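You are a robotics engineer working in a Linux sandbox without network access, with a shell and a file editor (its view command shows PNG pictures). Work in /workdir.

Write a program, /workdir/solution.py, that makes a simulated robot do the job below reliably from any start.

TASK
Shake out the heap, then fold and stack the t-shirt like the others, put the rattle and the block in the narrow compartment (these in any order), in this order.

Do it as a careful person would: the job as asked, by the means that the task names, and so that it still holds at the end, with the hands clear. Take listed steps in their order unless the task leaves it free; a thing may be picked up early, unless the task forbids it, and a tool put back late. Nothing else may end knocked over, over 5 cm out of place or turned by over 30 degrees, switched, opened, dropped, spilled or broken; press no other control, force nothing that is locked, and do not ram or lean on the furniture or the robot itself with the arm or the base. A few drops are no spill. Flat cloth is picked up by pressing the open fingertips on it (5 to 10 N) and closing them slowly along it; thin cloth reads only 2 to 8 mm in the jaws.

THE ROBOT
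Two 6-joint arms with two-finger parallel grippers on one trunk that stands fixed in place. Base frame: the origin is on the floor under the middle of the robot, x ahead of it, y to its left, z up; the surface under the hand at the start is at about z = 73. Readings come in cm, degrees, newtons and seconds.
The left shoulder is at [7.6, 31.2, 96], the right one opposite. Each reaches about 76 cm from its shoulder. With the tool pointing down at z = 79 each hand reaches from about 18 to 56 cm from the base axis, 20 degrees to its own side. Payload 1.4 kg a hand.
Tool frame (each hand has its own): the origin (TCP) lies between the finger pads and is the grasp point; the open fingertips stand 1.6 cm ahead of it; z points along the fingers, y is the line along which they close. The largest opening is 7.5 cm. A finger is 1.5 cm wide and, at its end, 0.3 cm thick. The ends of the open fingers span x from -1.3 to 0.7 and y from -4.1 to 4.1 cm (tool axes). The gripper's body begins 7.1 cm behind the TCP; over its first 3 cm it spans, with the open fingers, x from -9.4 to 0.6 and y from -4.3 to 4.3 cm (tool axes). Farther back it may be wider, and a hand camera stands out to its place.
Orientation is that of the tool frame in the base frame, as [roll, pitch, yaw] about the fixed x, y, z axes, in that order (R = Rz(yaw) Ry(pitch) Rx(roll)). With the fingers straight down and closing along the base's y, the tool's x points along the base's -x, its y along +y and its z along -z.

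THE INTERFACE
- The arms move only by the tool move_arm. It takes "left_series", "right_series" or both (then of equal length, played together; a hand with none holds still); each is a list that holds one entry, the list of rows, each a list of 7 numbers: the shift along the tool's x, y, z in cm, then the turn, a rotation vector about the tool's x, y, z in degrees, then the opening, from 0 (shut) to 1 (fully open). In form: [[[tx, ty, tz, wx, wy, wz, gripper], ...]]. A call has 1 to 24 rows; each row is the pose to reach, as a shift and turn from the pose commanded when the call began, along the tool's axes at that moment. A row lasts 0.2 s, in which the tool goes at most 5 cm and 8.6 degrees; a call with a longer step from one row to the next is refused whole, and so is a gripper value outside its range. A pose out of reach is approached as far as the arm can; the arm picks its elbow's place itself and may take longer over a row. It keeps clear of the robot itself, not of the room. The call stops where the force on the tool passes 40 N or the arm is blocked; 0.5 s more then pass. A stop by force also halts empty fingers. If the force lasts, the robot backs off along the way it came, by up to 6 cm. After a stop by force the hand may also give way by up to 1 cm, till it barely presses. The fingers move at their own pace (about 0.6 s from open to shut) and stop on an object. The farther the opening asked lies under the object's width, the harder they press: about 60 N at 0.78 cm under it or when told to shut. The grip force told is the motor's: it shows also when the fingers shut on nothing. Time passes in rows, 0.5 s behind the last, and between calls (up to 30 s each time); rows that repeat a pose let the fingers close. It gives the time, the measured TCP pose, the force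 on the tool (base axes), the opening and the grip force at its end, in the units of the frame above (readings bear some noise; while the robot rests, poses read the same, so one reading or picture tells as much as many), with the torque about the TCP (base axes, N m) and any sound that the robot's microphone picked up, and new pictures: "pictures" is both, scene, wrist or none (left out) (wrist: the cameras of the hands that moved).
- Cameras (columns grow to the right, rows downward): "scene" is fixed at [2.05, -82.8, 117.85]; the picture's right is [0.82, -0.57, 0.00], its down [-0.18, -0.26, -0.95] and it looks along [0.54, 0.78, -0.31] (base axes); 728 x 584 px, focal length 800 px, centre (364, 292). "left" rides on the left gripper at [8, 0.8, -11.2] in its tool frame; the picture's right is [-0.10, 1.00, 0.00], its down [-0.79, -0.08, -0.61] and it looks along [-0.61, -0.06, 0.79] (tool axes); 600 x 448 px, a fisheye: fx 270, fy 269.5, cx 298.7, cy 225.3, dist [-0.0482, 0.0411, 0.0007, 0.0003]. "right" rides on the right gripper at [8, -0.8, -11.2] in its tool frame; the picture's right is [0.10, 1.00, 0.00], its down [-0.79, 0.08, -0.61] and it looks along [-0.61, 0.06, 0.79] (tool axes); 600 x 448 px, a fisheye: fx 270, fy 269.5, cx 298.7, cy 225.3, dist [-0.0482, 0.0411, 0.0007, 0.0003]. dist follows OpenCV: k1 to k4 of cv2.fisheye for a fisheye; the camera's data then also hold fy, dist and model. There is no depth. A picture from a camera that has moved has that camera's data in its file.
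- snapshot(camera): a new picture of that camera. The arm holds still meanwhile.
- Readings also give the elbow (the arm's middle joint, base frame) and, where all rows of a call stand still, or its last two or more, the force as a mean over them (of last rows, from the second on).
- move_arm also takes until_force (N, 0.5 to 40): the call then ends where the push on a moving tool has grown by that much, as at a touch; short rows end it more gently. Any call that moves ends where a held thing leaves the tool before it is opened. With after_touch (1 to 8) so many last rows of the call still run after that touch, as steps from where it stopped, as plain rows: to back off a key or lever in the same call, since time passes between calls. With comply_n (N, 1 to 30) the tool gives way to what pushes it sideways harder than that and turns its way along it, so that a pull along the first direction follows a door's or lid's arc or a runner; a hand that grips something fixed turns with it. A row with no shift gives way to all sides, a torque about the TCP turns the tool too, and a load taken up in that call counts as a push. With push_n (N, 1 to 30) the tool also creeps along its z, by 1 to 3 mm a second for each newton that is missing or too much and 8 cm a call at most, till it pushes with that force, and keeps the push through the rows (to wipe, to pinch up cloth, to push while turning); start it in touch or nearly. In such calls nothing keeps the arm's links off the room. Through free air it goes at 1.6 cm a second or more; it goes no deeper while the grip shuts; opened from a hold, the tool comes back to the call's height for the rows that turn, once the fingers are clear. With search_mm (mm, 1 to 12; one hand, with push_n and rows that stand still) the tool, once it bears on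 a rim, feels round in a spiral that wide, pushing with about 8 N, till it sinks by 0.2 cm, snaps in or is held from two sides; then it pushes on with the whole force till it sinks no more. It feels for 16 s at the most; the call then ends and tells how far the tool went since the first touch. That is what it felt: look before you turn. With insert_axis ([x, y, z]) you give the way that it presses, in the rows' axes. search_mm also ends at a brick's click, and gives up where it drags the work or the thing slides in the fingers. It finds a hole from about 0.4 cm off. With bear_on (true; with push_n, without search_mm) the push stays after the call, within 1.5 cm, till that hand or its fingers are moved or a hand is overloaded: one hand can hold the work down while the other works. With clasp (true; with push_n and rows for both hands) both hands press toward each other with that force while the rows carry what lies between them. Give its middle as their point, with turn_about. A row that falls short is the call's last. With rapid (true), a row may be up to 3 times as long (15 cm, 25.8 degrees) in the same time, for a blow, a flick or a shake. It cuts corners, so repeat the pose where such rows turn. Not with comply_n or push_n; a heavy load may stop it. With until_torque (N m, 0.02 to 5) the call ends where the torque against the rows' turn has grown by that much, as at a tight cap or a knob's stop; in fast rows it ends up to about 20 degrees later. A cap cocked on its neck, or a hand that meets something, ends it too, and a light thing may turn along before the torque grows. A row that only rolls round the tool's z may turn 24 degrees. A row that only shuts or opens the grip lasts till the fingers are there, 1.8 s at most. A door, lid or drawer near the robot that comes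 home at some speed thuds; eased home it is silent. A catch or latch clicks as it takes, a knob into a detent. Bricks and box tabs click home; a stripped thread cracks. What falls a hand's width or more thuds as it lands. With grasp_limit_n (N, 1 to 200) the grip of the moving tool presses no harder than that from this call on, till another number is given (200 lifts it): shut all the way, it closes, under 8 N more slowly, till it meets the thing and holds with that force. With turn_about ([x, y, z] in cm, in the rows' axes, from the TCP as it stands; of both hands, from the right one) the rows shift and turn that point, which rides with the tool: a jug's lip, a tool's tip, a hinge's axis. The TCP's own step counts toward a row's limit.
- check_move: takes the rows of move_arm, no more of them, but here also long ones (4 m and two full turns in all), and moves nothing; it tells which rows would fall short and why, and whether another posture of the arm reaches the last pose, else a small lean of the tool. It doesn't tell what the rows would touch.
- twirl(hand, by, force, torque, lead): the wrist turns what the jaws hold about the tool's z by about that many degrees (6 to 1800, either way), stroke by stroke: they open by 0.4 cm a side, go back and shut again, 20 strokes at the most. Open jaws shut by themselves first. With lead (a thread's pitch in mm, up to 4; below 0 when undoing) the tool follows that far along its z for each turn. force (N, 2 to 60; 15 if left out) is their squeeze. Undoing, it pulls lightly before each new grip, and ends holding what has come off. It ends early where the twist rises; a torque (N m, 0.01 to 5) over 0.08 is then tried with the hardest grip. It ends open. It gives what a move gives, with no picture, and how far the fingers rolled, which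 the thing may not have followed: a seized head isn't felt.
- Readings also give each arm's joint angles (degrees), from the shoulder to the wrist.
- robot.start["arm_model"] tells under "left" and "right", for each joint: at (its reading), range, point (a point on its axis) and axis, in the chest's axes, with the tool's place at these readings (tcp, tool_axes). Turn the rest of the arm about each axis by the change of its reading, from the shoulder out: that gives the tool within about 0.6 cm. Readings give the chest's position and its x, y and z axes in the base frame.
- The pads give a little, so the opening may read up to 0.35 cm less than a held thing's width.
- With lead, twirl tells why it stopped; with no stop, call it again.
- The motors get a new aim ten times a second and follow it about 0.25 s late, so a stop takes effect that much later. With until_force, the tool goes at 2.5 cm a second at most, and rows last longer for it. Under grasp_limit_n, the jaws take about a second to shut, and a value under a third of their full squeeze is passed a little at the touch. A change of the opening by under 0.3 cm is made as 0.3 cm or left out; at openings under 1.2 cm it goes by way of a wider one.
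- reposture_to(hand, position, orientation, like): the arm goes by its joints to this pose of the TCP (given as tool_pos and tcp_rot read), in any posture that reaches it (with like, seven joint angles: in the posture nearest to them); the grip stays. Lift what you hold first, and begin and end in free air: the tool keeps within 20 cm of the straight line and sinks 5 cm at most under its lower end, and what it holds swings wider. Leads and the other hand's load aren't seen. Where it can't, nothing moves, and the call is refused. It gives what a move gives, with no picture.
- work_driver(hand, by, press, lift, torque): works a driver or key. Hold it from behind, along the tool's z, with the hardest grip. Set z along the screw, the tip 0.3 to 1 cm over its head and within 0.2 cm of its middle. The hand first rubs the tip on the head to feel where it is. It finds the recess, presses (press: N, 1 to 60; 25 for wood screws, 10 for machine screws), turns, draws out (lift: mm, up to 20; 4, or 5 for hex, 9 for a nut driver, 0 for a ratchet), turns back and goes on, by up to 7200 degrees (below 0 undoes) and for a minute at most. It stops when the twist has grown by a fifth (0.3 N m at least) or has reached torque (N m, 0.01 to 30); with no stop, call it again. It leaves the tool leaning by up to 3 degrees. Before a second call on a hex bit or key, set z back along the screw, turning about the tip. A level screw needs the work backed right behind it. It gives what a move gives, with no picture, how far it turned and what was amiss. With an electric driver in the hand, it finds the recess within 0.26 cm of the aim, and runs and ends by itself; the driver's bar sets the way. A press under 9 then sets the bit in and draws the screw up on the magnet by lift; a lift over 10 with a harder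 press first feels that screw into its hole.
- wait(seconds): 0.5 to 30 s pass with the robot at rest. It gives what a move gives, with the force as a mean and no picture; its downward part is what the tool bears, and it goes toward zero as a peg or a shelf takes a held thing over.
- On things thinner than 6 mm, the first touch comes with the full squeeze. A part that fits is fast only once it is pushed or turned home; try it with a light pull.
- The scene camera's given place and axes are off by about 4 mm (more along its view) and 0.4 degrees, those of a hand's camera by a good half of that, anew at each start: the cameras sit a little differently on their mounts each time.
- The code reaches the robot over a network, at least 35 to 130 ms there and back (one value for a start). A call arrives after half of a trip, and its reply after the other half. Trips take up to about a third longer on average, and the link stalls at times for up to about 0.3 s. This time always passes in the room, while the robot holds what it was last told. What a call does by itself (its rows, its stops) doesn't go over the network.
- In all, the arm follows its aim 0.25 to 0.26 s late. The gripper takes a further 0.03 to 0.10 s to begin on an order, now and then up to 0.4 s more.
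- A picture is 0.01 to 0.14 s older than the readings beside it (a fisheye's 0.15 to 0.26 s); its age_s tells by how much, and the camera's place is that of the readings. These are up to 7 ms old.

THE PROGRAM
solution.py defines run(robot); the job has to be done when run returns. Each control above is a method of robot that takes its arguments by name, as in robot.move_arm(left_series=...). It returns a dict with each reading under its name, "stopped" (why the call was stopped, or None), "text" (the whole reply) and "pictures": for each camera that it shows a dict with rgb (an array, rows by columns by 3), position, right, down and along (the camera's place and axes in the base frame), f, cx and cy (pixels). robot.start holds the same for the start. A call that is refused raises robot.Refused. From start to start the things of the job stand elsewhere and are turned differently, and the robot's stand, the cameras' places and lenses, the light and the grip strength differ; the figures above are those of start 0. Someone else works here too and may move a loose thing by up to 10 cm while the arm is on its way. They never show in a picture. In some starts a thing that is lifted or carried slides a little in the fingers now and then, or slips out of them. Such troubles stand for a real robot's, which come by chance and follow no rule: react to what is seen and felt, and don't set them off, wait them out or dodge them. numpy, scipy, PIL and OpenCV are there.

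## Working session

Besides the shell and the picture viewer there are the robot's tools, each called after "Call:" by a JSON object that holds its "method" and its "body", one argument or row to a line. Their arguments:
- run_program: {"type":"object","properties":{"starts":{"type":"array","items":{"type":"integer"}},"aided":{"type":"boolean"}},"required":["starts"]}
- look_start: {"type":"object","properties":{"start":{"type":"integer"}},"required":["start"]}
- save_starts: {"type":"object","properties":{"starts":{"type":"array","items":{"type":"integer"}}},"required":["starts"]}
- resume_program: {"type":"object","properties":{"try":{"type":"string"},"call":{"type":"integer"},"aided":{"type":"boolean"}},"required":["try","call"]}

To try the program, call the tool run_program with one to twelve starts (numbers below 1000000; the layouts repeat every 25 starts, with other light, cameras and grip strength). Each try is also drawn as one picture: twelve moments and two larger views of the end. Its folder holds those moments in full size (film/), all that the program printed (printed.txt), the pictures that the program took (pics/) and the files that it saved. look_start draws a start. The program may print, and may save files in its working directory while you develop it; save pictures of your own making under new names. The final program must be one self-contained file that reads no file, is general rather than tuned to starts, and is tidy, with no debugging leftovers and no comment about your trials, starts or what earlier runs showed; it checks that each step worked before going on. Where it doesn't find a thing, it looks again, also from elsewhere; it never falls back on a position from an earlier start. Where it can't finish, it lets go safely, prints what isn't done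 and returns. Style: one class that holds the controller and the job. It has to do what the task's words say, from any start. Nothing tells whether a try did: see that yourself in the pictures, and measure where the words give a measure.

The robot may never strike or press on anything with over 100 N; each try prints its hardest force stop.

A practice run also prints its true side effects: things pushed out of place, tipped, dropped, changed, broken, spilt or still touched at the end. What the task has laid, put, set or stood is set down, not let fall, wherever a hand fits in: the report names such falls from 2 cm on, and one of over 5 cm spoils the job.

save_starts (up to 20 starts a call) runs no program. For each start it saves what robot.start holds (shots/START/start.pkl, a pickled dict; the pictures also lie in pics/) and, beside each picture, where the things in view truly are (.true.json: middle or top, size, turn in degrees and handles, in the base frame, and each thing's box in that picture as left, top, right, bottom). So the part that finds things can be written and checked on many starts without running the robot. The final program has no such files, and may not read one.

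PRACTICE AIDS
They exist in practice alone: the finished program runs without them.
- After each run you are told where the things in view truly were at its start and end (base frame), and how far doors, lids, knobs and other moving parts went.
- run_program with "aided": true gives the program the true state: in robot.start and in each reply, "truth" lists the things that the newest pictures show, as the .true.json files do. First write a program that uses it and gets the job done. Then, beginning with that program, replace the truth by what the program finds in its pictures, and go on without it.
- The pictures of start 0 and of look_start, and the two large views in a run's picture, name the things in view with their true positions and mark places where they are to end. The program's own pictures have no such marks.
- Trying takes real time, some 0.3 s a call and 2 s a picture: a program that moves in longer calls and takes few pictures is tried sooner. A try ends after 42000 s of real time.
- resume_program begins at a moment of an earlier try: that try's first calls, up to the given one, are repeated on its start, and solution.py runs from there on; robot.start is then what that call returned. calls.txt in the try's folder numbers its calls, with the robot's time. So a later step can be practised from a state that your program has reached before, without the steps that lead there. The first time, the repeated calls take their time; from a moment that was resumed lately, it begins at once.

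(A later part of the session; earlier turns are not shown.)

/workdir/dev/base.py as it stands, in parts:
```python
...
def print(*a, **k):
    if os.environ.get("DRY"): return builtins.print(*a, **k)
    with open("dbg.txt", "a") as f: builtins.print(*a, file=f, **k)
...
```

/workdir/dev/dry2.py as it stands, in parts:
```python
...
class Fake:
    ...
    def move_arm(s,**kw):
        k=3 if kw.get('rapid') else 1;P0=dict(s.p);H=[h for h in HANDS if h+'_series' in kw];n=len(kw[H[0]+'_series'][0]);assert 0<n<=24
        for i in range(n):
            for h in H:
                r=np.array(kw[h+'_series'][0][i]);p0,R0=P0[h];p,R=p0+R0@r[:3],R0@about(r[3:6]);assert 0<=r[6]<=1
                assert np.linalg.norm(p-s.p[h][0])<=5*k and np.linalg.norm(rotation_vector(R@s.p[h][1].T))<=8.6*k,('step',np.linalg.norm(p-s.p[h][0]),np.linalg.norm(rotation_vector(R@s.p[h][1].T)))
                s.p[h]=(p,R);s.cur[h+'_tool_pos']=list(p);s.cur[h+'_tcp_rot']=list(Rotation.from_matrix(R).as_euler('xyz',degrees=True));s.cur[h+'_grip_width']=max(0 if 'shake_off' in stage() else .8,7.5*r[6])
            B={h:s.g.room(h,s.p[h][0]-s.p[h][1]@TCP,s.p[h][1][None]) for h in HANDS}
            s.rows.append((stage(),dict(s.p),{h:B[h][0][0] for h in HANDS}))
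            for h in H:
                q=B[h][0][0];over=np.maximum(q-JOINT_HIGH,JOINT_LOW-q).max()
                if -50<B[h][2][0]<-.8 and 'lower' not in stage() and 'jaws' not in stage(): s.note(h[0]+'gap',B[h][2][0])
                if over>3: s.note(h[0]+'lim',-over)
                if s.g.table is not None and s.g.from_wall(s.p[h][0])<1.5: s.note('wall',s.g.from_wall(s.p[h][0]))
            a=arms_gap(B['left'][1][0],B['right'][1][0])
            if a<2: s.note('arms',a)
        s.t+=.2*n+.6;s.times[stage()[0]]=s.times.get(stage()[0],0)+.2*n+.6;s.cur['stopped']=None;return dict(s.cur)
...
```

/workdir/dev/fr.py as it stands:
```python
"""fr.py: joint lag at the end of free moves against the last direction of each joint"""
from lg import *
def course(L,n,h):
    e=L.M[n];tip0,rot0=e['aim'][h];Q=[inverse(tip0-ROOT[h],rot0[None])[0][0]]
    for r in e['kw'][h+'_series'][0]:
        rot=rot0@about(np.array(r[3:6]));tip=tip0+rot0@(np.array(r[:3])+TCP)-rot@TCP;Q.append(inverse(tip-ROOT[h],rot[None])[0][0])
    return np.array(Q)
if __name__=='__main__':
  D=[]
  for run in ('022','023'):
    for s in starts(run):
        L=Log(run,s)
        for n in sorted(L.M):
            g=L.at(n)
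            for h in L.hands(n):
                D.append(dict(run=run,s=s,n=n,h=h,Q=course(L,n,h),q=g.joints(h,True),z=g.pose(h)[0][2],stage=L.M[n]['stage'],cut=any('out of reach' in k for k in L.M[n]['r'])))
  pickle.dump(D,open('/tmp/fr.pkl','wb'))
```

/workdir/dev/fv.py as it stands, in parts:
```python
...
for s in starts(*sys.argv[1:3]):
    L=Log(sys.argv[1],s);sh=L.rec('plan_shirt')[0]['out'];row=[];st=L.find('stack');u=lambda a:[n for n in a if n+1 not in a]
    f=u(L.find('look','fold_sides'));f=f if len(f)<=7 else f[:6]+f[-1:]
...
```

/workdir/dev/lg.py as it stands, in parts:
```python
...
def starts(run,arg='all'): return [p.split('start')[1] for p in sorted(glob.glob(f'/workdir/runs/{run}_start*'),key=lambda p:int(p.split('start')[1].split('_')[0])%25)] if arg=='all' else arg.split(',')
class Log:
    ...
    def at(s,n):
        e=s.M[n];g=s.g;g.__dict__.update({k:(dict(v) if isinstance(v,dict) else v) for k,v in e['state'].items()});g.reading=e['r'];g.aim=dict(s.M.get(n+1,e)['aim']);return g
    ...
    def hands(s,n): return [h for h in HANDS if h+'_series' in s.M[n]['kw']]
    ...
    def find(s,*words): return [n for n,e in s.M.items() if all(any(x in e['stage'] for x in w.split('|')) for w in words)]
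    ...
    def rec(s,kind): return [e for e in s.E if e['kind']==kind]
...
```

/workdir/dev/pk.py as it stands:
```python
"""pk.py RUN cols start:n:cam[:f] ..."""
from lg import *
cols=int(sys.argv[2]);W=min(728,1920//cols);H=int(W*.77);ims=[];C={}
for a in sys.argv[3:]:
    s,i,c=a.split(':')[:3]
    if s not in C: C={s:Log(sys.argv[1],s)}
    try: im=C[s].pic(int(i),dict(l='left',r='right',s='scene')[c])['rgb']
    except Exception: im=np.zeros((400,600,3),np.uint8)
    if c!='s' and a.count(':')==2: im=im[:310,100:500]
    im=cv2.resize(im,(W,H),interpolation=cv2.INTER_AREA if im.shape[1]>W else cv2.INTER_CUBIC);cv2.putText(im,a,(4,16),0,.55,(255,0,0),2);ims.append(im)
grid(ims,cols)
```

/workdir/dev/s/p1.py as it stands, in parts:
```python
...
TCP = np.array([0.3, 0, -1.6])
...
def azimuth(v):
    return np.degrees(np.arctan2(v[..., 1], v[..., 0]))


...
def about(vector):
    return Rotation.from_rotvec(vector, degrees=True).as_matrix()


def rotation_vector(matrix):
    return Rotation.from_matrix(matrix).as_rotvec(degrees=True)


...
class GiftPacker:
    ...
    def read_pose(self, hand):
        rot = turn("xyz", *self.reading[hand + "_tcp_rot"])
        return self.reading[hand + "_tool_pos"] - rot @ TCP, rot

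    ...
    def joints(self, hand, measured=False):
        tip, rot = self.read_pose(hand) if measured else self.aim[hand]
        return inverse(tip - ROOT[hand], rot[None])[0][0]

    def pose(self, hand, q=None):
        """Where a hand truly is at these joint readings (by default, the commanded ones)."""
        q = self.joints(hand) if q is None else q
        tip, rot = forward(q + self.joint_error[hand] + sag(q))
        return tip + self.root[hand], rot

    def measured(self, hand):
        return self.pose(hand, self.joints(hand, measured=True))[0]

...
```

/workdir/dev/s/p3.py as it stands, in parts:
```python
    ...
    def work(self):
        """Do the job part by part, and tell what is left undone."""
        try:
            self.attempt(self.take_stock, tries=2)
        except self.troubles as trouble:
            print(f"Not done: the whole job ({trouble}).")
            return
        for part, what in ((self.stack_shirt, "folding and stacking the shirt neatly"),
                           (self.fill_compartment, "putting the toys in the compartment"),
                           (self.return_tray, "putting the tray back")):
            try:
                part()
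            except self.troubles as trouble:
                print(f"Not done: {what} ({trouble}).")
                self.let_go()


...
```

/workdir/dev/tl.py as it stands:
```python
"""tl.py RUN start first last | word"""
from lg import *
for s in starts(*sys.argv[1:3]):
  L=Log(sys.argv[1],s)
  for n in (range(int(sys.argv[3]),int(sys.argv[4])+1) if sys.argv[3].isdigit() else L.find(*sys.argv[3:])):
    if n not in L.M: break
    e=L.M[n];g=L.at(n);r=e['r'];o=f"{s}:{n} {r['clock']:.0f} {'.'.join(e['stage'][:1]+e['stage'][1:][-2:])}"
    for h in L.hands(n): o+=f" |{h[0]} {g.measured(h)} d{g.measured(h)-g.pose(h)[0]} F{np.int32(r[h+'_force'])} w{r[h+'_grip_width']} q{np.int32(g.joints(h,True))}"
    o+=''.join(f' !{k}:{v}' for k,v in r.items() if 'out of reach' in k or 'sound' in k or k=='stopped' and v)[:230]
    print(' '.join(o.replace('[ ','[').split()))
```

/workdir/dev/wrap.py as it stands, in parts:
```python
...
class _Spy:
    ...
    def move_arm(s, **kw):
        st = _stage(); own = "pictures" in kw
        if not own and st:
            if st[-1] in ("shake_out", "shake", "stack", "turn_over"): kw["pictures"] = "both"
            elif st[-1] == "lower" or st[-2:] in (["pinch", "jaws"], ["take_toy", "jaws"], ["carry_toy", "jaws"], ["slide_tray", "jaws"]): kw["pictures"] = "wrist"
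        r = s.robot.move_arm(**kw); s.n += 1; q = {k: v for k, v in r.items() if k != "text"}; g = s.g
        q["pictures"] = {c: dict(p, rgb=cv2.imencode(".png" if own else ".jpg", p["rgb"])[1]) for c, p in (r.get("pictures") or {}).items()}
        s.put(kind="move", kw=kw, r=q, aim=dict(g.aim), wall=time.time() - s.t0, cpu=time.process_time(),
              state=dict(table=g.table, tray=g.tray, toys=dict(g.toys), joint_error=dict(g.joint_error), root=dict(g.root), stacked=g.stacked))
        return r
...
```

```bash
cd /workdir/dev; cat > cu3.py <<'E'
from lg import *
np.set_printoptions(precision=2)
def T(p): M=np.eye(4);M[:3,:3]=p[1];M[:3,3]=p[0]+p[1]@TCP;return M
def req(L,n,h):
    tip0,rot0=L.M[n]['aim'][h];r=L.M[n]['kw'][h+'_series'][0][-1];rot=rot0@about(np.array(r[3:6]));return tip0+rot0@(np.array(r[:3])+TCP)-rot@TCP,rot
d=lambda p,a:np.r_[p[:3,3]-a[:3,3],rotation_vector(p[:3,:3]@a[:3,:3].T)]
for a in sys.argv[1:]:
    run,s,n,h=a.split(':');n=int(n);L=Log(run,s);R=[]
    for k in range(n+1,n+12):
        if any('out of reach' in x for x in L.M[k]['r']) or L.M[k]['r']['stopped']: break
        g=L.at(k)
        if h in L.hands(k) and g.pose(h)[0][2]>78: R.append(T(g.read_pose(h))@np.linalg.inv(T(g.aim[h]))@T(L.M[n+1]['aim'][h]))
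    print(a,'true-read',np.median([d(r,T(L.M[n+1]['aim'][h])) for r in R],0),'true-req',np.median([d(r,T(req(L,n,h))) for r in R],0),[k for k in L.M[n]['r'] if not k.startswith(('left_','right_','chest','clock','pict','truth'))], L.M[n]['r']['stopped'])
E
python3 cu3.py 022:51:45:left 022:51:56:left 023:51:53:left 023:51:96:left 023:26:63:left 023:26:70:left 020:10:131:right 023:70:168:right 020:15:116:left 021:40:121:right 021:49:37:right| cut -c1-330
```

```text
022:51:45:left true-read [-2.66 -0.03 -2.11 -0.52  1.6  -0.57] true-req [-0.66 -1.21  0.12 -3.75 -2.62 -0.49] ['stopped', 'left hand out of reach, approached as far as the arm can', "left joints allow a turn about the tool's z of"] None
022:51:56:left true-read [-2.54  1.29 -1.52  0.76  1.07 -0.02] true-req [-2.24  1.26 -2.05 -1.05 -2.71  0.02] ['stopped', 'left hand out of reach, approached as far as the arm can', "left joints allow a turn about the tool's z of", "right joints allow a turn about the tool's z of"] None
023:51:53:left true-read [-1.8   0.91 -2.43  0.43  0.47 -0.33] true-req [-0.25 -0.09 -0.36 -2.69 -2.46 -0.16] ['stopped', 'left hand out of reach, approached as far as the arm can', "left joints allow a turn about the tool's z of"] None
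023:51:96:left true-read [-2.41  1.59 -4.28  0.24  0.77  0.01] true-req [-1.69  0.82 -2.15 -2.65 -3.37 -0.44] ['stopped', 'left hand out of reach, approached as far as the arm can', "left joints allow a turn about the tool's z of"] None
023:26:63:left true-read [-2.   -0.92 -1.89 -0.85  0.62 -0.8 ] true-req [-0.88 -1.65  0.11 -3.54 -1.5  -0.52] ['stopped', 'left hand out of reach, approached as far as the arm can', "left joints allow a turn about the tool's z of"] None
023:26:70:left true-read [-1.84  0.81 -1.29  0.54  0.83  0.  ] true-req [-1.37  0.53 -1.67 -0.52 -2.38  0.02] ['stopped', 'left hand out of reach, approached as far as the arm can', "left joints allow a turn about the tool's z of", "right joints allow a turn about the tool's z of"] None
020:10:131:right true-read [-1.04 -0.04 -0.3   0.06  2.79  0.04] true-req [ 2.73 -0.46 -9.13  1.02  5.59 -0.09] ['stopped', 'right hand out of reach, approached as far as the arm can', "left joints allow a turn about the tool's z of", "right joints allow a turn about the tool's z of"] None
023:70:168:right true-read [-0.55  0.07 -0.1   0.18  1.19  0.22] true-req [ 1.87 -0.31 -8.94  3.38  5.43  0.1 ] ['stopped', 'right hand out of reach, approached as far as the arm can', "left joints allow a turn about the tool's z of", "right joints allow a turn about the tool's z of"] None
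020:15:116:left true-read [-0.53  0.55 -1.19  1.45  1.65 -0.26] true-req [ 2.13 -0.97  2.71 -3.12 -4.68  0.8 ] ['stopped', "left joints allow a turn about the tool's z of", "right joints allow a turn about the tool's z of", 'stops so far', 'stopped in row 1 (right hand)'] stopped in row 1 (right hand): the force on the tool pass
021:40:121:right true-read [-0.39 -0.28 -0.7  -0.52  1.37 -0.38] true-req [ 1.13  0.28  3.18 -0.24 -3.57 -0.56] ['stopped', "left joints allow a turn about the tool's z of", "right joints allow a turn about the tool's z of", 'stops so far', 'stopped in row 1 (right hand)'] stopped in row 1 (right hand): the force on the tool pas
021:49:37:right true-read [-0.31  0.26 -0.34  0.25  0.48  0.06] true-req [ 0.92  0.28  1.54 -0.66 -1.77 -0.  ] ['stopped', "right joints allow a turn about the tool's z of", 'stops so far', 'stopped in row 1 (right hand)'] stopped in row 1 (right hand): the force on the tool passed its limit at 52 N (the readings are from after 
```

```bash
cd /workdir/dev; cat > pd.py <<'E'
from lg import *
R=[]
for run in ('022','023'):
  for s in starts(run):
    L=Log(run,s)
    for n in L.find('lower'):
        if n+1 in L.M and L.M[n+1]['stage'][-1]=='jaws':
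          for h in L.hands(n):
            g=L.at(n);a=g.aim[h];qc=g.joints(h);d0=np.linalg.norm(rotation_vector(g.read_pose(h)[1]@a[1].T));p0=g.measured(h);g=L.at(n+1);r=L.M[n+1]['r']
            R.append((np.linalg.norm(rotation_vector(g.read_pose(h)[1]@a[1].T)),d0,run,s,n,h[0],L.M[n]['stage'][-3],any('out of' in k for k in r),qc,g.joints(h,True)-qc,np.array(r[h+'_force']),g.measured(h)-p0))
R.sort(key=lambda r:-r[0]);print(len(R),np.percentile([r[0] for r in R],[10,50,75,90]),np.percentile([r[10][2] for r in R],[5,25,50,75,95]))
for r in R[:14]+[r for r in R if r[7]]: print('%.1f %.1f'%r[:2],*r[2:])
E
python3 pd.py
```

```text
257 [1.7 4.1 5.7 6.9] [ 3.4  5.7  7.2 10.9 20.1]
8.3 5.4 022 28 116 l pinch_end False [-12.7  47.  102.1  22.9 -31.7 -82.7] [-0.  -2.2 -1.7 -3.8 -2.3 -0.4] [1.4 0.1 6.6] [ 1.2 -0.2  0.3]
8.3 4.0 023 36 152 l pinch_end False [  2.7  42.6 110.3  23.6 -34.9 -86.6] [ 0.3 -2.5 -1.3 -3.5 -2.3 -0.9] [0.7 1.4 7.6] [1.6 0.1 0.2]
8.1 4.9 022 48 107 l pinch_end False [ -8.   50.8  94.6  26.6 -32.2 -74.2] [ 0.1 -2.1 -1.6 -4.  -1.8 -0.4] [2.8 0.7 5.3] [ 1.3 -0.1  0.3]
7.9 5.5 022 43 111 l pinch_end False [-10.2  57.7  81.5  34.4 -33.  -70.6] [ 0.3 -2.4 -1.1 -3.8 -1.4 -0.7] [-0.6  0.8  7.1] [0.7 0.1 0.2]
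7.7 5.0 022 74 85 l pinch_end False [-14.5  21.3 154.2   0.2 -33.9 -82.4] [ 0.3 -2.3 -1.3 -3.1 -3.4 -0.4] [ 0.2  1.8 13.7] [ 1.3 -0.4  0.1]
7.6 5.2 022 43 111 r pinch_end False [26.9 62.1 72.5 31.1 33.5 66.5] [-0.2 -2.  -1.9 -3.3  1.1  0.7] [0.7 0.  6. ] [0.7 0.2 0.2]
7.6 5.7 022 74 106 r pinch_end False [38.1 52.3 93.9  7.8 25.5 43.5] [-0.4 -2.3 -1.1 -3.8  0.5  0.7] [ 0.3 -0.5  5.9] [0.7 0.2 0.2]
7.5 6.7 022 38 99 l pinch_end False [-65.5  54.8  90.9  -2.6   3.6   3.9] [ 0.3 -2.1 -1.4 -4.   1.1 -0.3] [1.5 0.2 5.2] [0.5 0.1 0.1]
7.5 3.9 023 36 141 l pinch_end False [ -7.3  18.5 158.8  -8.9 -33.8 -71.9] [-0.  -2.3 -1.2 -3.6 -2.3  0.1] [ 0.5  2.  10.9] [ 1.7 -0.3  0.1]
7.5 5.8 023 41 147 l pinch_end False [-19.2  59.9  76.1  31.6 -33.2 -69. ] [ 0.2 -2.2 -1.2 -3.6 -1.4 -0.7] [1.3 0.9 6. ] [0.6 0.1 0.2]
7.4 5.5 023 36 152 r pinch_end False [40.3 64.5 68.9 25.  28.1 46.5] [-0.  -2.4 -1.  -3.9  0.4  0.3] [ 0.3 -0.5  6.8] [0.6 0.2 0.2]
7.4 4.7 023 41 124 r pinch_end False [ 40.5  34.2 135.9 -22.6  24.9  36.7] [-0.2 -2.1 -0.7 -4.4  0.8  0.3] [ 0.5 -1.7  6.1] [0.9 0.7 0.2]
7.4 6.5 023 70 160 l pinch_end False [-39.3  62.5  74.3  12.2 -16.8 -26. ] [ 0.3 -2.2 -1.2 -3.9  0.2 -0.4] [1.3 0.4 5.6] [0.4 0.1 0.2]
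7.3 6.0 023 32 141 r pinch_end False [37.6 57.3 83.2 15.8 26.6 48. ] [-0.  -2.3 -1.3 -3.5  0.6  0.4] [0.3 0.2 5.1] [0.5 0.2 0.3]
```

```bash
cd /workdir/dev; cat > sz.py <<'E'
"""sz.py RUN...: predicted stroke heights (friction model) and lowest finger corner"""
from lg import *
from fr import course
DEL=np.array([.12,.29,.16,.23,.2,.17])
for run in sys.argv[1:]:
  for s in starts(run):
    L=Log(run,s);b=L.find('brush');out=[]
    if not b: continue
    n=([n for n in L.find('look') if n>b[0]]+[0])[0]
    for k in b:
        if k<n and L.hands(k)==['right']:
            g=L.at(k);Q=course(L,k,'right');P=np.array([g.pose('right',q)[0] for q in Q]);low=[i for i in range(1,len(Q)) if P[i,2]<P[:,2].min()+.45 and P[i,2]<75.5]
            if len(low)>5:
                z=[g.pose('right',Q[i]-DEL*np.tanh((Q[i]-Q[i-1])*3))[0][2]-73 for i in low];R=g.pose('right',Q[low[len(low)//2]])[1]
                out.append(f"cmd {P[low,2].mean()-73:.2f} z {np.array(z)[np.linspace(0,len(z)-1,5).astype(int)]} lean {np.degrees(np.arccos(-R[2,2])):.0f}")
    print(run,f'{s:>3}',round(azimuth(L.rec('plan_shirt')[0]['out'][1])%360),' | '.join(out))
E
python3 sz.py 021 022 023
```

```text
021  26 170 cmd 1.10 z [0.8 0.9 0.9 0.9 0.9] lean 40 | cmd 1.03 z [1.3 1.2 1.3 1.3 1.4] lean 55
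021   2 180 cmd 1.07 z [0.9 1.  0.9 1.  1.1] lean 36 | cmd 1.07 z [1.4 1.  1.2 1.3 1.1] lean 42
021  30 180 cmd 1.09 z [0.8 1.  0.9 0.9 1. ] lean 37 | cmd 1.04 z [1.4 0.9 0.8 1.1 1.4] lean 47
021  31 220 cmd 1.07 z [0.8 1.  1.  0.9 1. ] lean 33 | cmd 1.10 z [0.9 1.  1.  1.  1.1] lean 45
021  34 170 cmd 1.08 z [0.9 0.9 0.9 0.9 0.9] lean 40 | cmd 1.05 z [1.4 1.1 1.1 1.1 1.4] lean 48
021  13 230 cmd 1.05 z [0.9 1.  1.  1.1 1. ] lean 35 | cmd 1.05 z [1.  1.  0.9 1.  1.1] lean 47
021  39 180 cmd 1.08 z [0.9 1.  0.9 0.9 1.2] lean 29 | cmd 1.07 z [1.2 1.3 1.4 1.4 1.2] lean 46
021  40 240 cmd 1.08 z [0.9 0.9 0.9 1.  1.2] lean 46 | cmd 1.09 z [0.9 1.  1.  1.  1.1] lean 44
021  45 220 cmd 1.07 z [1.  0.9 1.  0.9 0.9] lean 46 | cmd 1.10 z [0.9 1.  1.  1.  1.1] lean 44
021  21 180 cmd 1.08 z [0.9 1.  0.9 0.9 0.9] lean 34 | cmd 1.09 z [1.3 1.2 1.4 1.4 1.2] lean 46
021  49 185 cmd 1.07 z [0.8 0.9 0.9 0.9 0.8] lean 26 | cmd 1.05 z [1.3 1.4 1.2 1.3 1.3] lean 44
022  51 170 cmd 1.10 z [0.8 1.  0.9 0.9 0.9] lean 40 | cmd 1.06 z [1.3 1.3 1.2 1.1 1.4] lean 54
022  28 180 cmd 1.07 z [0.9 0.9 0.9 0.9 1. ] lean 39 | cmd 1.07 z [1.3 1.1 1.3 1.3 1.2] lean 46
022  29 225 cmd 1.06 z [1.3 0.9 0.9 0.9 0.9] lean 45 | cmd 1.10 z [0.9 1.  1.  1.  1.1] lean 43
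022  56 220 cmd 1.06 z [1.2 0.9 1.  0.8 0.9] lean 46 | cmd 1.10 z [0.9 1.  1.  1.  1.1] lean 44
022  33 220 cmd 1.07 z [1.  0.9 0.9 0.9 0.9] lean 45 | cmd 1.10 z [0.9 1.  1.  1.  1. ] lean 43
022  59 220 cmd 1.07 z [0.9 0.9 0.9 1.  0.9] lean 45 | cmd 1.09 z [0.9 1.  1.  1.  1. ] lean 41
022  38 225 cmd 1.05 z [0.9 0.9 1.  0.9 1. ] lean 47 | cmd 1.10 z [0.9 1.  1.  1.  1. ] lean 44
022  43 180 cmd 1.09 z [0.8 1.  0.9 0.9 0.9] lean 41 | cmd 1.07 z [1.4 1.1 1.  1.2 1.4] lean 50
022  44 225 cmd 1.06 z [1.3 0.9 0.9 0.9 0.9] lean 46 | cmd 1.10 z [0.9 1.  1.  1.  1.1] lean 44
022  48 170 cmd 1.10 z [0.8 1.  0.9 0.9 0.9] lean 39 | cmd 1.07 z [1.3 1.4 1.3 1.3 1.3] lean 51
022  74 180 cmd 1.07 z [0.9 1.  0.9 0.9 1. ] lean 33 | cmd 1.07 z [1.3 1.1 1.3 1.3 1.1] lean 46
023  26 170 cmd 1.07 z [0.8 0.9 0.9 0.9 0.9] lean 40 | cmd 1.73 z [1.9 1.9 1.9 1.9 2.1] lean 56
023  28 180 cmd 0.83 z [0.7 0.7 0.6 0.7 0.7] lean 40 | cmd 1.02 z [1.2 1.2 1.3 1.3 1.1] lean 46
023  32 180 cmd 1.33 z [1.1 1.2 1.2 1.2 1.2] lean 36 | cmd 1.40 z [1.7 1.4 1.6 1.6 1.6] lean 46
023  33 220 cmd 1.31 z [1.1 1.2 1.2 1.2 1.2] lean 45 | cmd 1.32 z [1.1 1.2 1.2 1.2 1.3] lean 43
023  59 220 cmd -0.58 z [-0.6 -0.8 -0.7 -0.6 -0.6] lean 46 | cmd 0.22 z [0.  0.1 0.1 0.1 0.1] lean 42
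023  35 225 cmd 1.25 z [1.1 1.1 1.1 1.1 1.4] lean 46 | cmd 1.28 z [1.1 1.2 1.2 1.2 1.3] lean 45
023  36 180 cmd 1.03 z [0.8 0.9 0.9 0.9 0.9] lean 29 | cmd 1.72 z [2.  1.8 2.  2.  1.8] lean 46
023  13 225 cmd 1.05 z [1.3 0.9 0.9 0.9 1. ] lean 46 | cmd 1.27 z [1.1 1.2 1.2 1.2 1.1] lean 43
023  41 185 cmd 1.17 z [0.9 1.1 1.  1.  1.1] lean 42 | cmd 1.06 z [1.2 0.9 1.  0.6 1.3] lean 46
023  44 225 cmd 1.20 z [1.5 1.1 1.1 1.1 1.1] lean 46 | cmd 1.57 z [1.3 1.4 1.5 1.5 1.5] lean 44
023  70 215 cmd 1.08 z [0.9 0.9 1.  0.9 1. ] lean 46 | cmd 1.35 z [1.1 1.2 1.2 1.3 1.3] lean 43
```

```bash
cd /workdir/dev; python3 tl.py 023 59 33 57 | cut -c1-210
```

```text
59:33 60 pick_heap.pinch.lower |l [54.8 4.6 73.2] d[1.4 -0.9 2.6] F[1 0 9] w4.1 q[-28 64 57 37 1 14] |r [44.9 -14.7 73.1] d[1.1 0.4 1.8] F[0 -1 12] w4.1 q[22 40 105 15 6 23]
59:34 66 pick_heap.pinch.jaws |l [54.7 4.3 73.2] d[1.3 -1.2 2.5] F[0 -1 6] w0.15 q[-28 64 57 37 0 13] |r [44.6 -14.5 73.1] d[0.7 0.6 1.8] F[-3 0 9] w0.22 q[22 39 107 13 6 23]
59:35 67 pick_heap.pinch.jaws |l [55. 4.7 73.1] d[1.6 -0.8 2.5] F[-1 0 7] w4.14 q[-27 64 57 36 2 13]
59:36 68 pick_heap.pinch |l [54.6 4.2 78.2] d[0. 0.2 0.2] F[-3 3 0] w4.14 q[-28 65 44 52 2 14]
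59:37 70 pick_heap.pinch.lower |l [54.6 4.1 73.3] d[1.4 -0.6 2.7] F[0 1 10] w4.14 q[-28 65 56 38 2 14]
59:38 71 pick_heap.pinch.jaws |l [54.6 3.5 73.3] d[1.3 -1.2 2.7] F[-1 0 5] w0.18 q[-28 65 56 37 0 14]
59:39 76 shake_out |l [32.8 7.2 109.1] d[0.6 -0.4 0.1] F[2 -2 1] w0.18 q[-39 4 71 81 7 70] |r [61.3 -27. 108.6] d[-0.4 0.7 -0.4] F[-2 0 -1] w0.22 q[4 23 60 46 9 72]
59:40 77 shake_out.shake |l [32.7 6.9 108.9] d[0.5 -0.6 -0.1] F[0 0 0] w0.17 q[-40 4 71 81 8 71] |r [60.9 -27. 108.2] d[-0.9 0.7 -0.8] F[1 0 1] w0.22 q[4 22 62 46 9 72]
59:41 83 shake_out |l [30.5 4.1 74.3] d[0.5 -0.6 0.3] F[0 1 1] w0.17 q[-46 31 117 26 9 92] |r [58.3 -29.2 73.5] d[-0.3 0.3 -0.5] F[3 0 -1] w0.22 q[7 54 80 27 -6 82]
59:42 84 shake_out.release.jaws |l [30.5 4.2 74.3] d[0.5 -0.5 0.3] F[0 0 0] w3.77 q[-46 31 117 26 9 92] |r [58.3 -29.2 73.6] d[-0.3 0.2 -0.4] F[0 0 0] w3.72 q[7 54 80 27 -6 83]
59:43 86 shake_out.release |l [28.2 6.7 83.7] d[-0.2 0.1 -0.3] F[0 0 0] w3.77 q[-46 14 116 45 9 91] |r [59.9 -31.1 83.3] d[-0.1 0.1 -0.7] F[0 0 0] w3.72 q[6 37 92 18 -7 85]
59:44 87 shake_out.shake_off.jaws |l [28.3 6.6 83.9] d[-0.2 0.1 -0.1] F[0 0 0] w0.0 q[-46 14 116 46 9 91] |r [59.9 -31. 83.4] d[-0.1 0.1 -0.6] F[0 1 -1] w0.0 q[6 37 92 18 -7 85]
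59:45 91 smooth.reach.travel |l [46.6 3.4 113.2] d[0. 0.1 -0.4] F[-1 0 -1] w0.0 q[-23 6 79 47 -16 105] |r [26. -39.3 103.2] d[0.1 -0. 0.2] F[0 -1 1] w0.0 q[-26 -23 107 70 0 1]
59:46 92 smooth.view_of.look |l [46.5 3.4 113.2] d[-0. 0.1 -0.4] F[0 0 0] w0.0 q[-23 6 79 47 -16 105]
59:47 97 smooth.reach.travel |l [54.8 5.2 79.9] d[0.2 0. 0.5] F[0 0 0] w0.0 q[-25 37 105 -13 -7 -3] |r [55.6 -2.1 80.3] d[0.2 -0. 0.8] F[-3 0 0] w0.0 q[19 72 31 64 46 82]
59:48 100 smooth.brush.lower |l [55.3 4.9 73.6] d[2.1 -1. 3. ] F[0 0 4] w0.0 q[-25 48 109 -32 -7 -3] |r [54.5 -2.2 72.2] d[0.4 0.7 1.7] F[4 0 1] w0.0 q[19 75 45 48 48 82]
59:49 100 smooth.brush.shift |r [53.6 -2.7 73.9] d[-0.5 0.2 -0.6] F[4 0 -1] w0.0 q[19 71 48 51 47 82]
59:50 102 smooth.brush |r [55.5 -1.9 74.5] d[-0. 0.2 0.8] F[-5 0 3] w0.0 q[19 77 35 57 47 82]
59:51 106 smooth.brush |r [36.7 -23.8 79. ] d[0.2 0.4 0. ] F[1 0 0] w0.0 q[ 1 28 112 50 29 104]
59:52 108 smooth.brush |r [51.4 -5.1 73.7] d[0.1 -0. 0. ] F[0 0 0] w0.0 q[18 62 66 42 46 84]
59:53 112 smooth.brush |r [21.7 -2.2 78.8] d[-0.3 -0.3 -0.2] F[2 0 0] w0.0 q[48 13 141 -1 35 46]
59:54 114 smooth.brush |r [47. -17.9 80. ] d[-0.1 -0.1 0. ] F[-2 0 0] w0.0 q[ 3 45 85 56 44 106]
59:55 116 smooth.brush.shift |l [52.9 5.7 79.1] d[-0.3 -0.2 -0.5] F[0 0 0] w0.0 q[-25 36 110 -15 -7 -4]
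59:56 120 smooth.reach.travel |l [45.6 4.8 113.1] d[0.1 -0.2 -0.5] F[0 0 -1] w0.0 q[-22 3 83 47 -16 105] |r [26.1 -39.2 102.8] d[0.3 0.1 -0.2] F[0 0 1] w0.0 q[-26 -23 108 70 0 1]
59:57 121 smooth.view_of.look |l [45.6 4.7 113.1] d[0.1 -0.2 -0.4] F[0 0 0] w0.0 q[-22 3 83 47 -16 104]
```

```bash
cd /workdir/dev; python3 - <<'E'
from lg import *
for s in '28 33 44 51 59 70'.split():
    for run in ('022','023'):
        L=Log(run,s);st=L.M[max(L.M)]['state'];print(run,s,st['joint_error']['left'],st['joint_error']['right'],len(L.find('take_stock')))
E
python3 tl.py 022 59 26 33 | cut -c1-210; python3 tl.py 023 59 33 33 | cut -c1-10; python3 pk.py 023 3 59:48:l:f 59:48:r:f 33:71:r:f
```

```text
022 28 [ 0.4 -0.4 -0.2  0.4 -1.9  6. ] [-0.3 -0.4  0.1  3.6 -1.2  2. ] 12
023 28 [ 0.4 -0.4 -0.1  0.3 -2.   5.8] [-0.3 -0.3  0.1  3.6 -1.3  2. ] 12
022 33 [ 0.2  0.2  0.1 -0.9 -1.2  2.6] [ 0.1 -0.1 -0.1 -0.  -0.3  2.2] 12
023 33 [ 0.2  0.2  0.1 -0.9 -1.3  2.8] [ 0.1 -0.1 -0.1 -0.  -0.3  2.2] 12
022 44 [-0.1 -0.   0.1  0.9  0.7  0.8] [ 0.1 -0.1 -0.  -0.4  1.1 -1.8] 13
023 44 [ 0.  -0.2  0.5  0.9  0.8  0.7] [ 0.1 -0.1 -0.1 -0.4  1.5 -1.4] 26
022 51 [-0.  -0.1  0.1  3.1  0.9 -0.2] [-0.1  0.2 -0.1 -2.2  1.1 -2.2] 13
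023 51 [-0.  -0.1  0.1  3.   0.9 -0.2] [-0.1  0.3 -0.1 -2.2  1.1 -2.2] 13
022 59 [ 0.3  0.1  0.4  2.3  0.9 -2.3] [ 0.1  0.1  0.   4.2 -0.   0.6] 12
023 59 [ 0.2  0.1  0.4  2.2  0.9 -2.4] [0.1 0.1 0.  4.2 0.  0.6] 12
022 70 [-0.1 -0.  -0.1 -0.5  0.8  1.1] [ 0.1 -0.   0.1  0.2 -0.9  1.9] 12
023 70 [-0.2 -0.  -0.1 -0.6  0.8  1.2] [ 0.1 -0.   0.1  0.2 -0.9  1.9] 12
59:26 64 smooth.reach.travel |l [55.8 3.6 79.6] d[0.2 -0. 0.4] F[1 0 1] w0.0 q[-27 41 100 -11 -6 -2] |r [56.5 -3.7 80.3] d[-0.1 -0. 0.2] F[-4 -1 0] w0.0 q[17 63 49 49 45 71]
59:27 66 smooth.brush.lower |l [56.4 3.2 73.6] d[2.2 -1.1 3. ] F[0 0 5] w0.0 q[-27 50 103 -29 -6 -2]
59:28 67 smooth.brush |r [56.7 -3.6 75.4] d[0.1 0.1 0.5] F[3 0 0] w0.0 q[18 68 51 42 45 71]
59:29 71 smooth.brush |r [38. -26. 79.9] d[0. -0. -0.2] F[1 0 0] w0.0 q[-10 28 115 47 43 112]
59:30 73 smooth.brush |r [52.6 -6.8 75.2] d[0.1 -0.1 0.3] F[1 0 0] w0.0 q[15 56 76 31 45 74]
59:31 77 smooth.brush |r [23.1 -3.8 80.1] d[-0.1 0.1 -0. ] F[0 0 -1] w0.0 q[44 4 153 -15 33 39]
59:32 79 smooth.brush |r [48.5 -19.4 81.3] d[0. 0.1 0.2] F[-2 0 0] w0.0 q[0 41 88 50 45 96]
59:33 80 smooth.brush.shift |l [54. 4.4 79.2] d[-0.2 0. -0.3] F[2 -1 -1] w0.0 q[-27 38 105 -13 -6 -2]
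59:33 60 p
```

View /tmp/v.png

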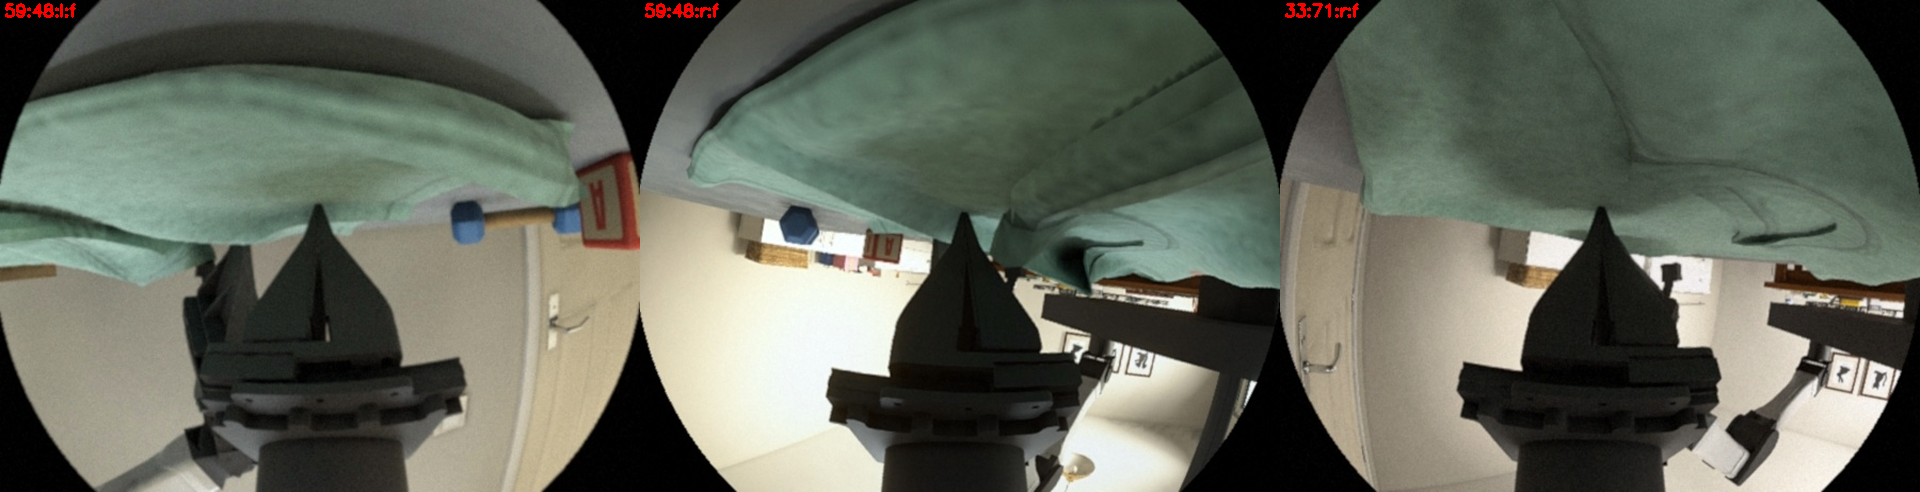

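```bash
cd /workdir/dev; python3 - <<'E'
from lg import *
for run in ('020','021','022','023'):
  for s in starts(run):
    L=Log(run,s)
    for n in L.find('lower'):
        if n+2 in L.M and L.M[n+2]['stage'][-2:]==['pinch','jaws']:
          for h in L.hands(n+2):
            a=L.M[n+2]['aim'][h];g=L.at(n+2);r=L.M[n+2]['r'];p=g.read_pose(h)
            print(run,s,n+2,h[0],L.M[n]['stage'][-3],'w',L.M[n+1]['r'][h+'_grip_width'],'dev %.1f deg'%np.linalg.norm(rotation_vector(p[1]@a[1].T)),p[0]-a[0],'F',np.array(r[h+'_force']),any('out of' in k for k in r))
E
```

```text
020 4 64 r pinch w 0.0 dev 6.8 deg [ 2.8 -0.9  3.1] F [-0.2  0.2  4.8] False
020 6 79 r pinch w 0.0 dev 3.8 deg [ 2.  -0.3  1.5] F [ 1.  -2.  17.1] False
020 6 83 r fold_edge w 0.0 dev 1.0 deg [0.2 0.4 1.4] F [-0.4 -1.2  0.5] False
020 8 75 r pinch w 0.0 dev 5.9 deg [2.7 0.1 2.9] F [0.9 0.8 4.7] False
020 8 85 r pinch w 0.0 dev 3.6 deg [ 1.8 -0.   1.4] F [ 0.7 -0.7 12.4] False
020 8 89 r fold_edge w 0.0 dev 1.0 deg [0.1 0.7 1.4] F [ 0.8  0.2 -0.1] False
020 16 82 l pinch w 0.0 dev 2.3 deg [ 1.  -0.8  1.6] F [0.1 0.5 0.7] False
020 20 79 r pinch w 0.0 dev 3.7 deg [0.1 1.9 0.9] F [-1.9  2.1  2.6] False
020 20 83 r fold_edge w 0.0 dev 4.9 deg [-0.6  2.3  0.8] F [-2.2  2.2  3.8] False
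021 40 72 r pinch w 0.0 dev 5.8 deg [ 2.5 -0.5  2.9] F [0.6 0.  4.5] False
021 40 98 l pinch w 0.0 dev 9.1 deg [ 1.5 -3.9  4.4] F [-1.9 -0.8  5.2] False
022 51 45 l pick_heap w 0.13 dev 5.3 deg [ 2.1 -1.3  2.3] F [ 0.2  0.2 -0.2] True
022 51 49 l pick_heap w 0.0 dev 8.9 deg [ 2.1 -1.4  2. ] F [ 1.7  0.7 14. ] False
022 51 101 l pick_sleeves w 0.0 dev 2.8 deg [-1.1  2.6  1.8] F [-1.2  0.9  0.4] False
022 51 105 l pick_sleeves w 0.0 dev 2.2 deg [-0.9  1.9  1.6] F [-4.6  0.4 19.3] False
022 28 93 r pinch_end w 0.16 dev 6.1 deg [1.6 2.2 2.3] F [0.7 1.4 4.2] False
022 29 67 r fold_edge w 0.0 dev 2.2 deg [-0.6  1.   0.2] F [-0.7  3.2  1.3] False
022 29 71 r fold_edge w 0.0 dev 4.1 deg [-0.7  1.7  0.4] F [-1.6  2.6  2.9] False
022 56 74 r fold_edge w 0.12 dev 3.3 deg [-0.8  1.4  0.8] F [-0.8  2.   3.3] False
022 56 105 l pinch_end w 0.0 dev 6.8 deg [ 1.2 -2.6  3.6] F [-0.9 -0.3  6.2] False
023 51 53 l pick_heap w 0.1 dev 4.3 deg [ 1.6 -1.1  2.1] F [-0.2 -0.5 -0.6] True
023 51 57 l pick_heap w 0.0 dev 9.4 deg [ 2.4 -1.3  2.1] F [ 2.4  1.4 12. ] False
023 51 72 l pick_heap w 0.0 dev 4.5 deg [0.6 0.1 1.5] F [ 0.9  3.7 14.8] False
023 51 76 l pick_heap w 0.0 dev 7.7 deg [ 1.6 -1.1  1.8] F [ 0.7  0.8 11.6] False
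023 51 92 l pick_heap w 0.0 dev 3.7 deg [ 0.4 -0.3  1.7] F [-0.9 -0.5 16.8] False
023 51 96 l pick_heap w 0.0 dev 5.1 deg [ 0.8 -0.8  2.2] F [-1.  -0.6  0.7] True
023 51 110 l pick_heap w 0.0 dev 4.1 deg [ 0.2 -0.1  1.5] F [-2.1  0.5 28.9] False
023 51 114 l pick_heap w 0.0 dev 4.3 deg [-0.  -0.3  1.5] F [-3.1 -0.2 27.8] False
023 26 63 l pick_heap w 0.15 dev 3.4 deg [ 1.2 -0.8  2. ] F [-0.4 -0.4  0. ] True
023 26 117 l pick_sleeves w 0.0 dev 3.5 deg [0.5 0.6 2.3] F [1.3 0.3 2.2] True
023 26 121 l pick_sleeves w 0.0 dev 6.1 deg [1.1 1.2 1.9] F [-4.9  1.3 20.8] False
023 26 135 l pick_sleeves w 0.0 dev 6.0 deg [1.2 1.5 1.9] F [-4.7  1.4 21.8] False
023 26 139 l pick_sleeves w 0.0 dev 6.8 deg [1.6 1.  1.9] F [-5.   0.2 19.9] False
023 26 155 l pick_sleeves w 0.0 dev 7.8 deg [ 2.2 -0.9  2.1] F [-3.4 -4.5 20.8] False
023 28 86 r fold_edge w 0.0 dev 4.6 deg [0.5 2.2 1.7] F [-1.5  2.4  8.4] False
023 28 90 r fold_edge w 0.0 dev 2.4 deg [0.7 1.3 1.7] F [-0.9 -0.6  0.6] False
023 28 121 r pinch_end w 0.16 dev 5.9 deg [1.1 2.2 2.5] F [-0.5 -1.2  6.6] False
023 32 104 l fold_edge w 0.09 dev 2.9 deg [ 0.8 -1.1  1.3] F [ 0.4 -0.3  0.1] False
023 32 108 l fold_edge w 0.09 dev 3.0 deg [ 0.8 -1.1  1.3] F [0.4 0.2 0.4] False
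023 33 95 r fold_edge w 0.0 dev 4.1 deg [ 2.  -0.4  2.6] F [-0.3  0.3  5.5] False
023 33 126 l pinch_end w 0.18 dev 6.0 deg [ 1.3 -2.2  3.4] F [-1.8 -0.3  4.8] False
023 59 35 l pick_heap w 0.15 dev 4.0 deg [ 1.6 -0.8  2.6] F [-1.   0.4  7.3] False
023 36 112 r fold_edge w 0.0 dev 3.4 deg [1.2 1.4 1.9] F [-1.7 -1.9  9.2] False
023 13 52 l pick_heap w 0.16 dev 6.0 deg [ 1.  -2.2  3.4] F [-0.1 -0.5  4.5] False
023 13 151 l pick_sleeves w 0.0 dev 0.3 deg [0.  0.  0.2] F [ 0.1  0.1 -0.2] False
023 13 155 l pick_sleeves w 0.0 dev 0.2 deg [ 0.  -0.   0.1] F [ 0.5 -0.8 -0.3] False
023 13 210 l pick_sleeves w 0.0 dev 0.2 deg [-0.   0.1  0.1] F [-1.   0.1 -0.2] False
023 13 210 r pick_sleeves w 0.0 dev 3.4 deg [1.7 0.2 2.2] F [-0.6 -0.4  9. ] False
023 41 111 l fold_edge w 0.0 dev 2.1 deg [ 1.1 -0.7  1.9] F [-0.2  0.2 -1.2] False
023 44 131 r fold_edge w 0.0 dev 2.3 deg [0.5 1.3 1.7] F [-1.7  0.7 12.6] False
023 70 103 r fold_edge w 0.0 dev 4.0 deg [ 2.  -0.6  2.1] F [ 0.1 -1.3  7.3] False
023 70 107 r fold_edge w 0.0 dev 3.0 deg [ 1.5 -0.5  2.1] F [-0.3 -1.   8.3] False
```

```bash
cd /workdir/dev; (python3 tl.py 022 51 42 46; python3 tl.py 023 26 60 63; python3 tl.py 023 32 101 111; python3 tl.py 023 41 108 114; python3 tl.py 023 28 83 93 ) | cut -c1-200
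```

```text
51:42 74 pick_heap.reach.travel |l [44.9 8.8 80.6] d[-0.2 0. 0.1] F[-2 0 0] w4.16 q[-24 42 82 52 0 83] |r [60.1 -7. 80.9] d[0. 0.1 0.4] F[-4 -1 0] w4.1 q[29 69 34 53 -32 -49]
51:43 76 pick_heap.pinch.lower |l [45. 8.7 72.7] d[1. -0.6 1.6] F[1 1 6] w4.16 q[-24 48 90 34 0 83] |r [60.5 -6.9 73.7] d[1.9 0.9 3.2] F[1 2 6] w4.1 q[29 70 51 31 -33 -49]
51:44 82 pick_heap.pinch.jaws |l [45.7 8.3 72.8] d[1.7 -1. 1.7] F[1 0 5] w0.13 q[-24 48 90 33 0 83] |r [60.9 -6.6 73.7] d[2.3 1.1 3.2] F[0 0 5] w0.45 q[29 70 51 30 -33 -49]
51:45 84 pick_heap.pinch.jaws |l [46.1 8. 73.2] d[0. 0. 0.] F[0 0 0] w4.1 q[-24 48 90 32 0 83] !left hand out of reach, approached as far as the arm can:row 1 (row 1: the arm can't take that pose from
51:46 84 pick_heap.pinch |l [43.6 9.5 75.5] d[-2.2 1.2 -2.5] F[-2 1 0] w4.1 q[-24 45 89 43 1 83]
26:60 100 pick_heap.reach.travel |l [45.5 8.8 80.7] d[0.1 0.2 0.2] F[-2 1 0] w4.16 q[-21 48 72 57 -6 64] |r [60.1 -7.7 80.8] d[0.2 -0.2 0.3] F[0 0 0] w4.12 q[29 72 28 59 -34 -54]
26:61 102 pick_heap.pinch.lower |l [45.4 8.7 72.7] d[1. -0.5 1.6] F[2 0 6] w4.16 q[-21 54 81 41 -7 64] |r [60.3 -7.4 73.5] d[1.9 0.8 3. ] F[1 1 6] w4.12 q[29 71 48 36 -35 -55]
26:62 103 pick_heap.pinch.jaws |l [45.4 8.5 72.8] d[1.1 -0.7 1.7] F[1 0 6] w0.15 q[-21 53 81 40 -7 65] |r [60.3 -7.4 73.5] d[1.9 0.8 3. ] F[-1 0 2] w0.25 q[29 71 48 36 -35 -55]
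26:63 105 pick_heap.pinch.jaws |l [45.5 8.4 73. ] d[0. 0. 0.] F[0 0 0] w4.14 q[-21 53 81 40 -8 65] !left hand out of reach, approached as far as the arm can:row 1 (row 1: the arm can't take that pose 
32:101 210 fold.reach.travel |l [34. 25.5 80.7] d[-0.1 0.2 0.2] F[-1 0 0] w3.81 q[-9 11 129 28 0 -2]
32:102 212 fold.pinch.lower |l [34.2 25.4 73. ] d[0.8 -0.1 1.1] F[0 0 14] w3.78 q[-9 24 134 8 0 -2]
32:103 213 fold.pinch.jaws |l [34.2 24.6 73. ] d[0.8 -0.9 1.1] F[-1 0 14] w0.09 q[-9 24 134 7 -2 -1]
32:104 214 fold.pinch.jaws |l [34.2 24.4 73.2] d[0.8 -1.1 1.3] F[0 0 0] w3.78 q[-9 24 134 8 -3 -1]
32:105 215 fold.fold_edge.pinch |l [34. 24.6 77.8] d[0. 0. -0.2] F[0 0 -1] w3.78 q[-10 16 130 21 -1 -1]
32:106 218 fold.pinch.lower |l [34. 24.5 73. ] d[0.8 -0.1 1.1] F[-1 0 15] w3.78 q[-10 24 134 8 0 -1]
32:107 218 fold.pinch.jaws |l [34. 23.8 73. ] d[0.8 -0.9 1.1] F[-2 0 13] w0.09 q[-11 24 135 7 -2 0]
32:108 220 fold.pinch.jaws |l [34. 23.6 73.2] d[0.8 -1.1 1.3] F[0 0 0] w3.78 q[-11 24 134 8 -3 0]
32:109 221 fold.fold_edge.pinch |l [33.6 23.8 77.6] d[-0.2 0.1 -0.4] F[1 0 0] w3.78 q[-12 16 131 20 0 0]
32:110 223 fold.pinch.lower |l [34. 23.6 73. ] d[0.9 -0.3 1.1] F[0 1 15] w3.78 q[-12 24 134 8 0 0]
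32:111 225 fold.pinch.jaws |l [33.8 22.9 73. ] d[0.8 -1. 1.2] F[-1 -1 10] w0.22 q[-12 24 135 7 -2 1]
41:108 223 fold.reach.travel |l [44.1 19.5 80.9] d[0.1 0. 0.4] F[2 0 0] w3.81 q[-15 32 97 39 -1 -6]
41:109 225 fold.pinch.lower |l [43.9 19.3 73. ] d[1. -0.4 1.6] F[0 0 13] w3.78 q[-15 41 104 22 -1 -6]
41:110 226 fold.pinch.jaws |l [44. 19.1 73. ] d[1.1 -0.6 1.7] F[0 0 9] w0.0 q[-15 41 104 22 -2 -6]
41:111 228 fold.pinch.jaws |l [44.1 19.1 73.2] d[1.1 -0.7 1.9] F[0 0 -1] w3.81 q[-15 40 104 22 -3 -6]
41:112 229 fold.fold_edge.pinch |l [43.5 18.7 77.9] d[-0.2 0. -0.1] F[0 0 0] w3.81 q[-16 35 100 33 -1 -6]
41:113 231 fold.pinch.lower |l [43.5 18.7 73.1] d[0.9 -0.3 1.7] F[1 0 10] w3.78 q[-16 40 104 22 -1 -6]
41:114 232 fold.pinch.jaws |l [43.4 18.3 73.1] d[0.8 -0.7 1.7] F[0 0 9] w0.21 q[-16 40 104 22 -3 -6]
28:83 170 fold.reach.travel |r [32. -6.3 80.5] d[-0.2 0.1 -0. ] F[1 1 0] w3.8 q[42 22 114 30 -3 -34]
28:84 172 fold.pinch.lower |r [31.9 -6.4 72.9] d[0.5 0.7 1.4] F[-2 0 13] w3.8 q[42 32 120 14 -3 -34]
28:85 174 fold.pinch.jaws |r [32.2 -6.3 72.9] d[0.8 0.7 1.4] F[0 1 6] w0.0 q[42 32 120 12 -4 -34]
28:86 179 fold.pinch.jaws |r [31.9 -4.8 73.1] d[0.5 2.2 1.5] F[-1 2 8] w3.77 q[43 32 120 11 -1 -34]
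28:87 180 fold.fold_edge.pinch |r [31.9 -5.5 77.8] d[-0.1 0. -0.2] F[0 0 -1] w3.8 q[43 26 114 26 -4 -35]
28:88 182 fold.pinch.lower |r [31.9 -5.4 73. ] d[0.7 0.8 1.5] F[0 0 11] w3.8 q[43 32 119 14 -4 -35]
28:89 184 fold.pinch.jaws |r [32. -5. 73.] d[0.8 1.2 1.5] F[0 0 10] w0.0 q[43 32 119 13 -3 -35]
28:90 185 fold.pinch.jaws |r [32. -5. 73.2] d[0.7 1.3 1.6] F[0 0 0] w3.8 q[43 32 118 14 -3 -35]
28:91 186 fold.fold_edge.pinch |r [31.8 -4.8 77.9] d[-0. -0.1 -0.1] F[0 0 -1] w3.8 q[44 27 113 27 -4 -35]
28:92 189 fold.pinch.lower |r [32. -4.5 73. ] d[0.8 1. 1.5] F[0 0 11] w3.78 q[44 33 117 14 -3 -35]
28:93 191 fold.pinch.jaws |r [32.2 -3.9 73.1] d[1. 1.5 1.6] F[0 0 9] w0.12 q[44 33 118 12 -2 -35]
```

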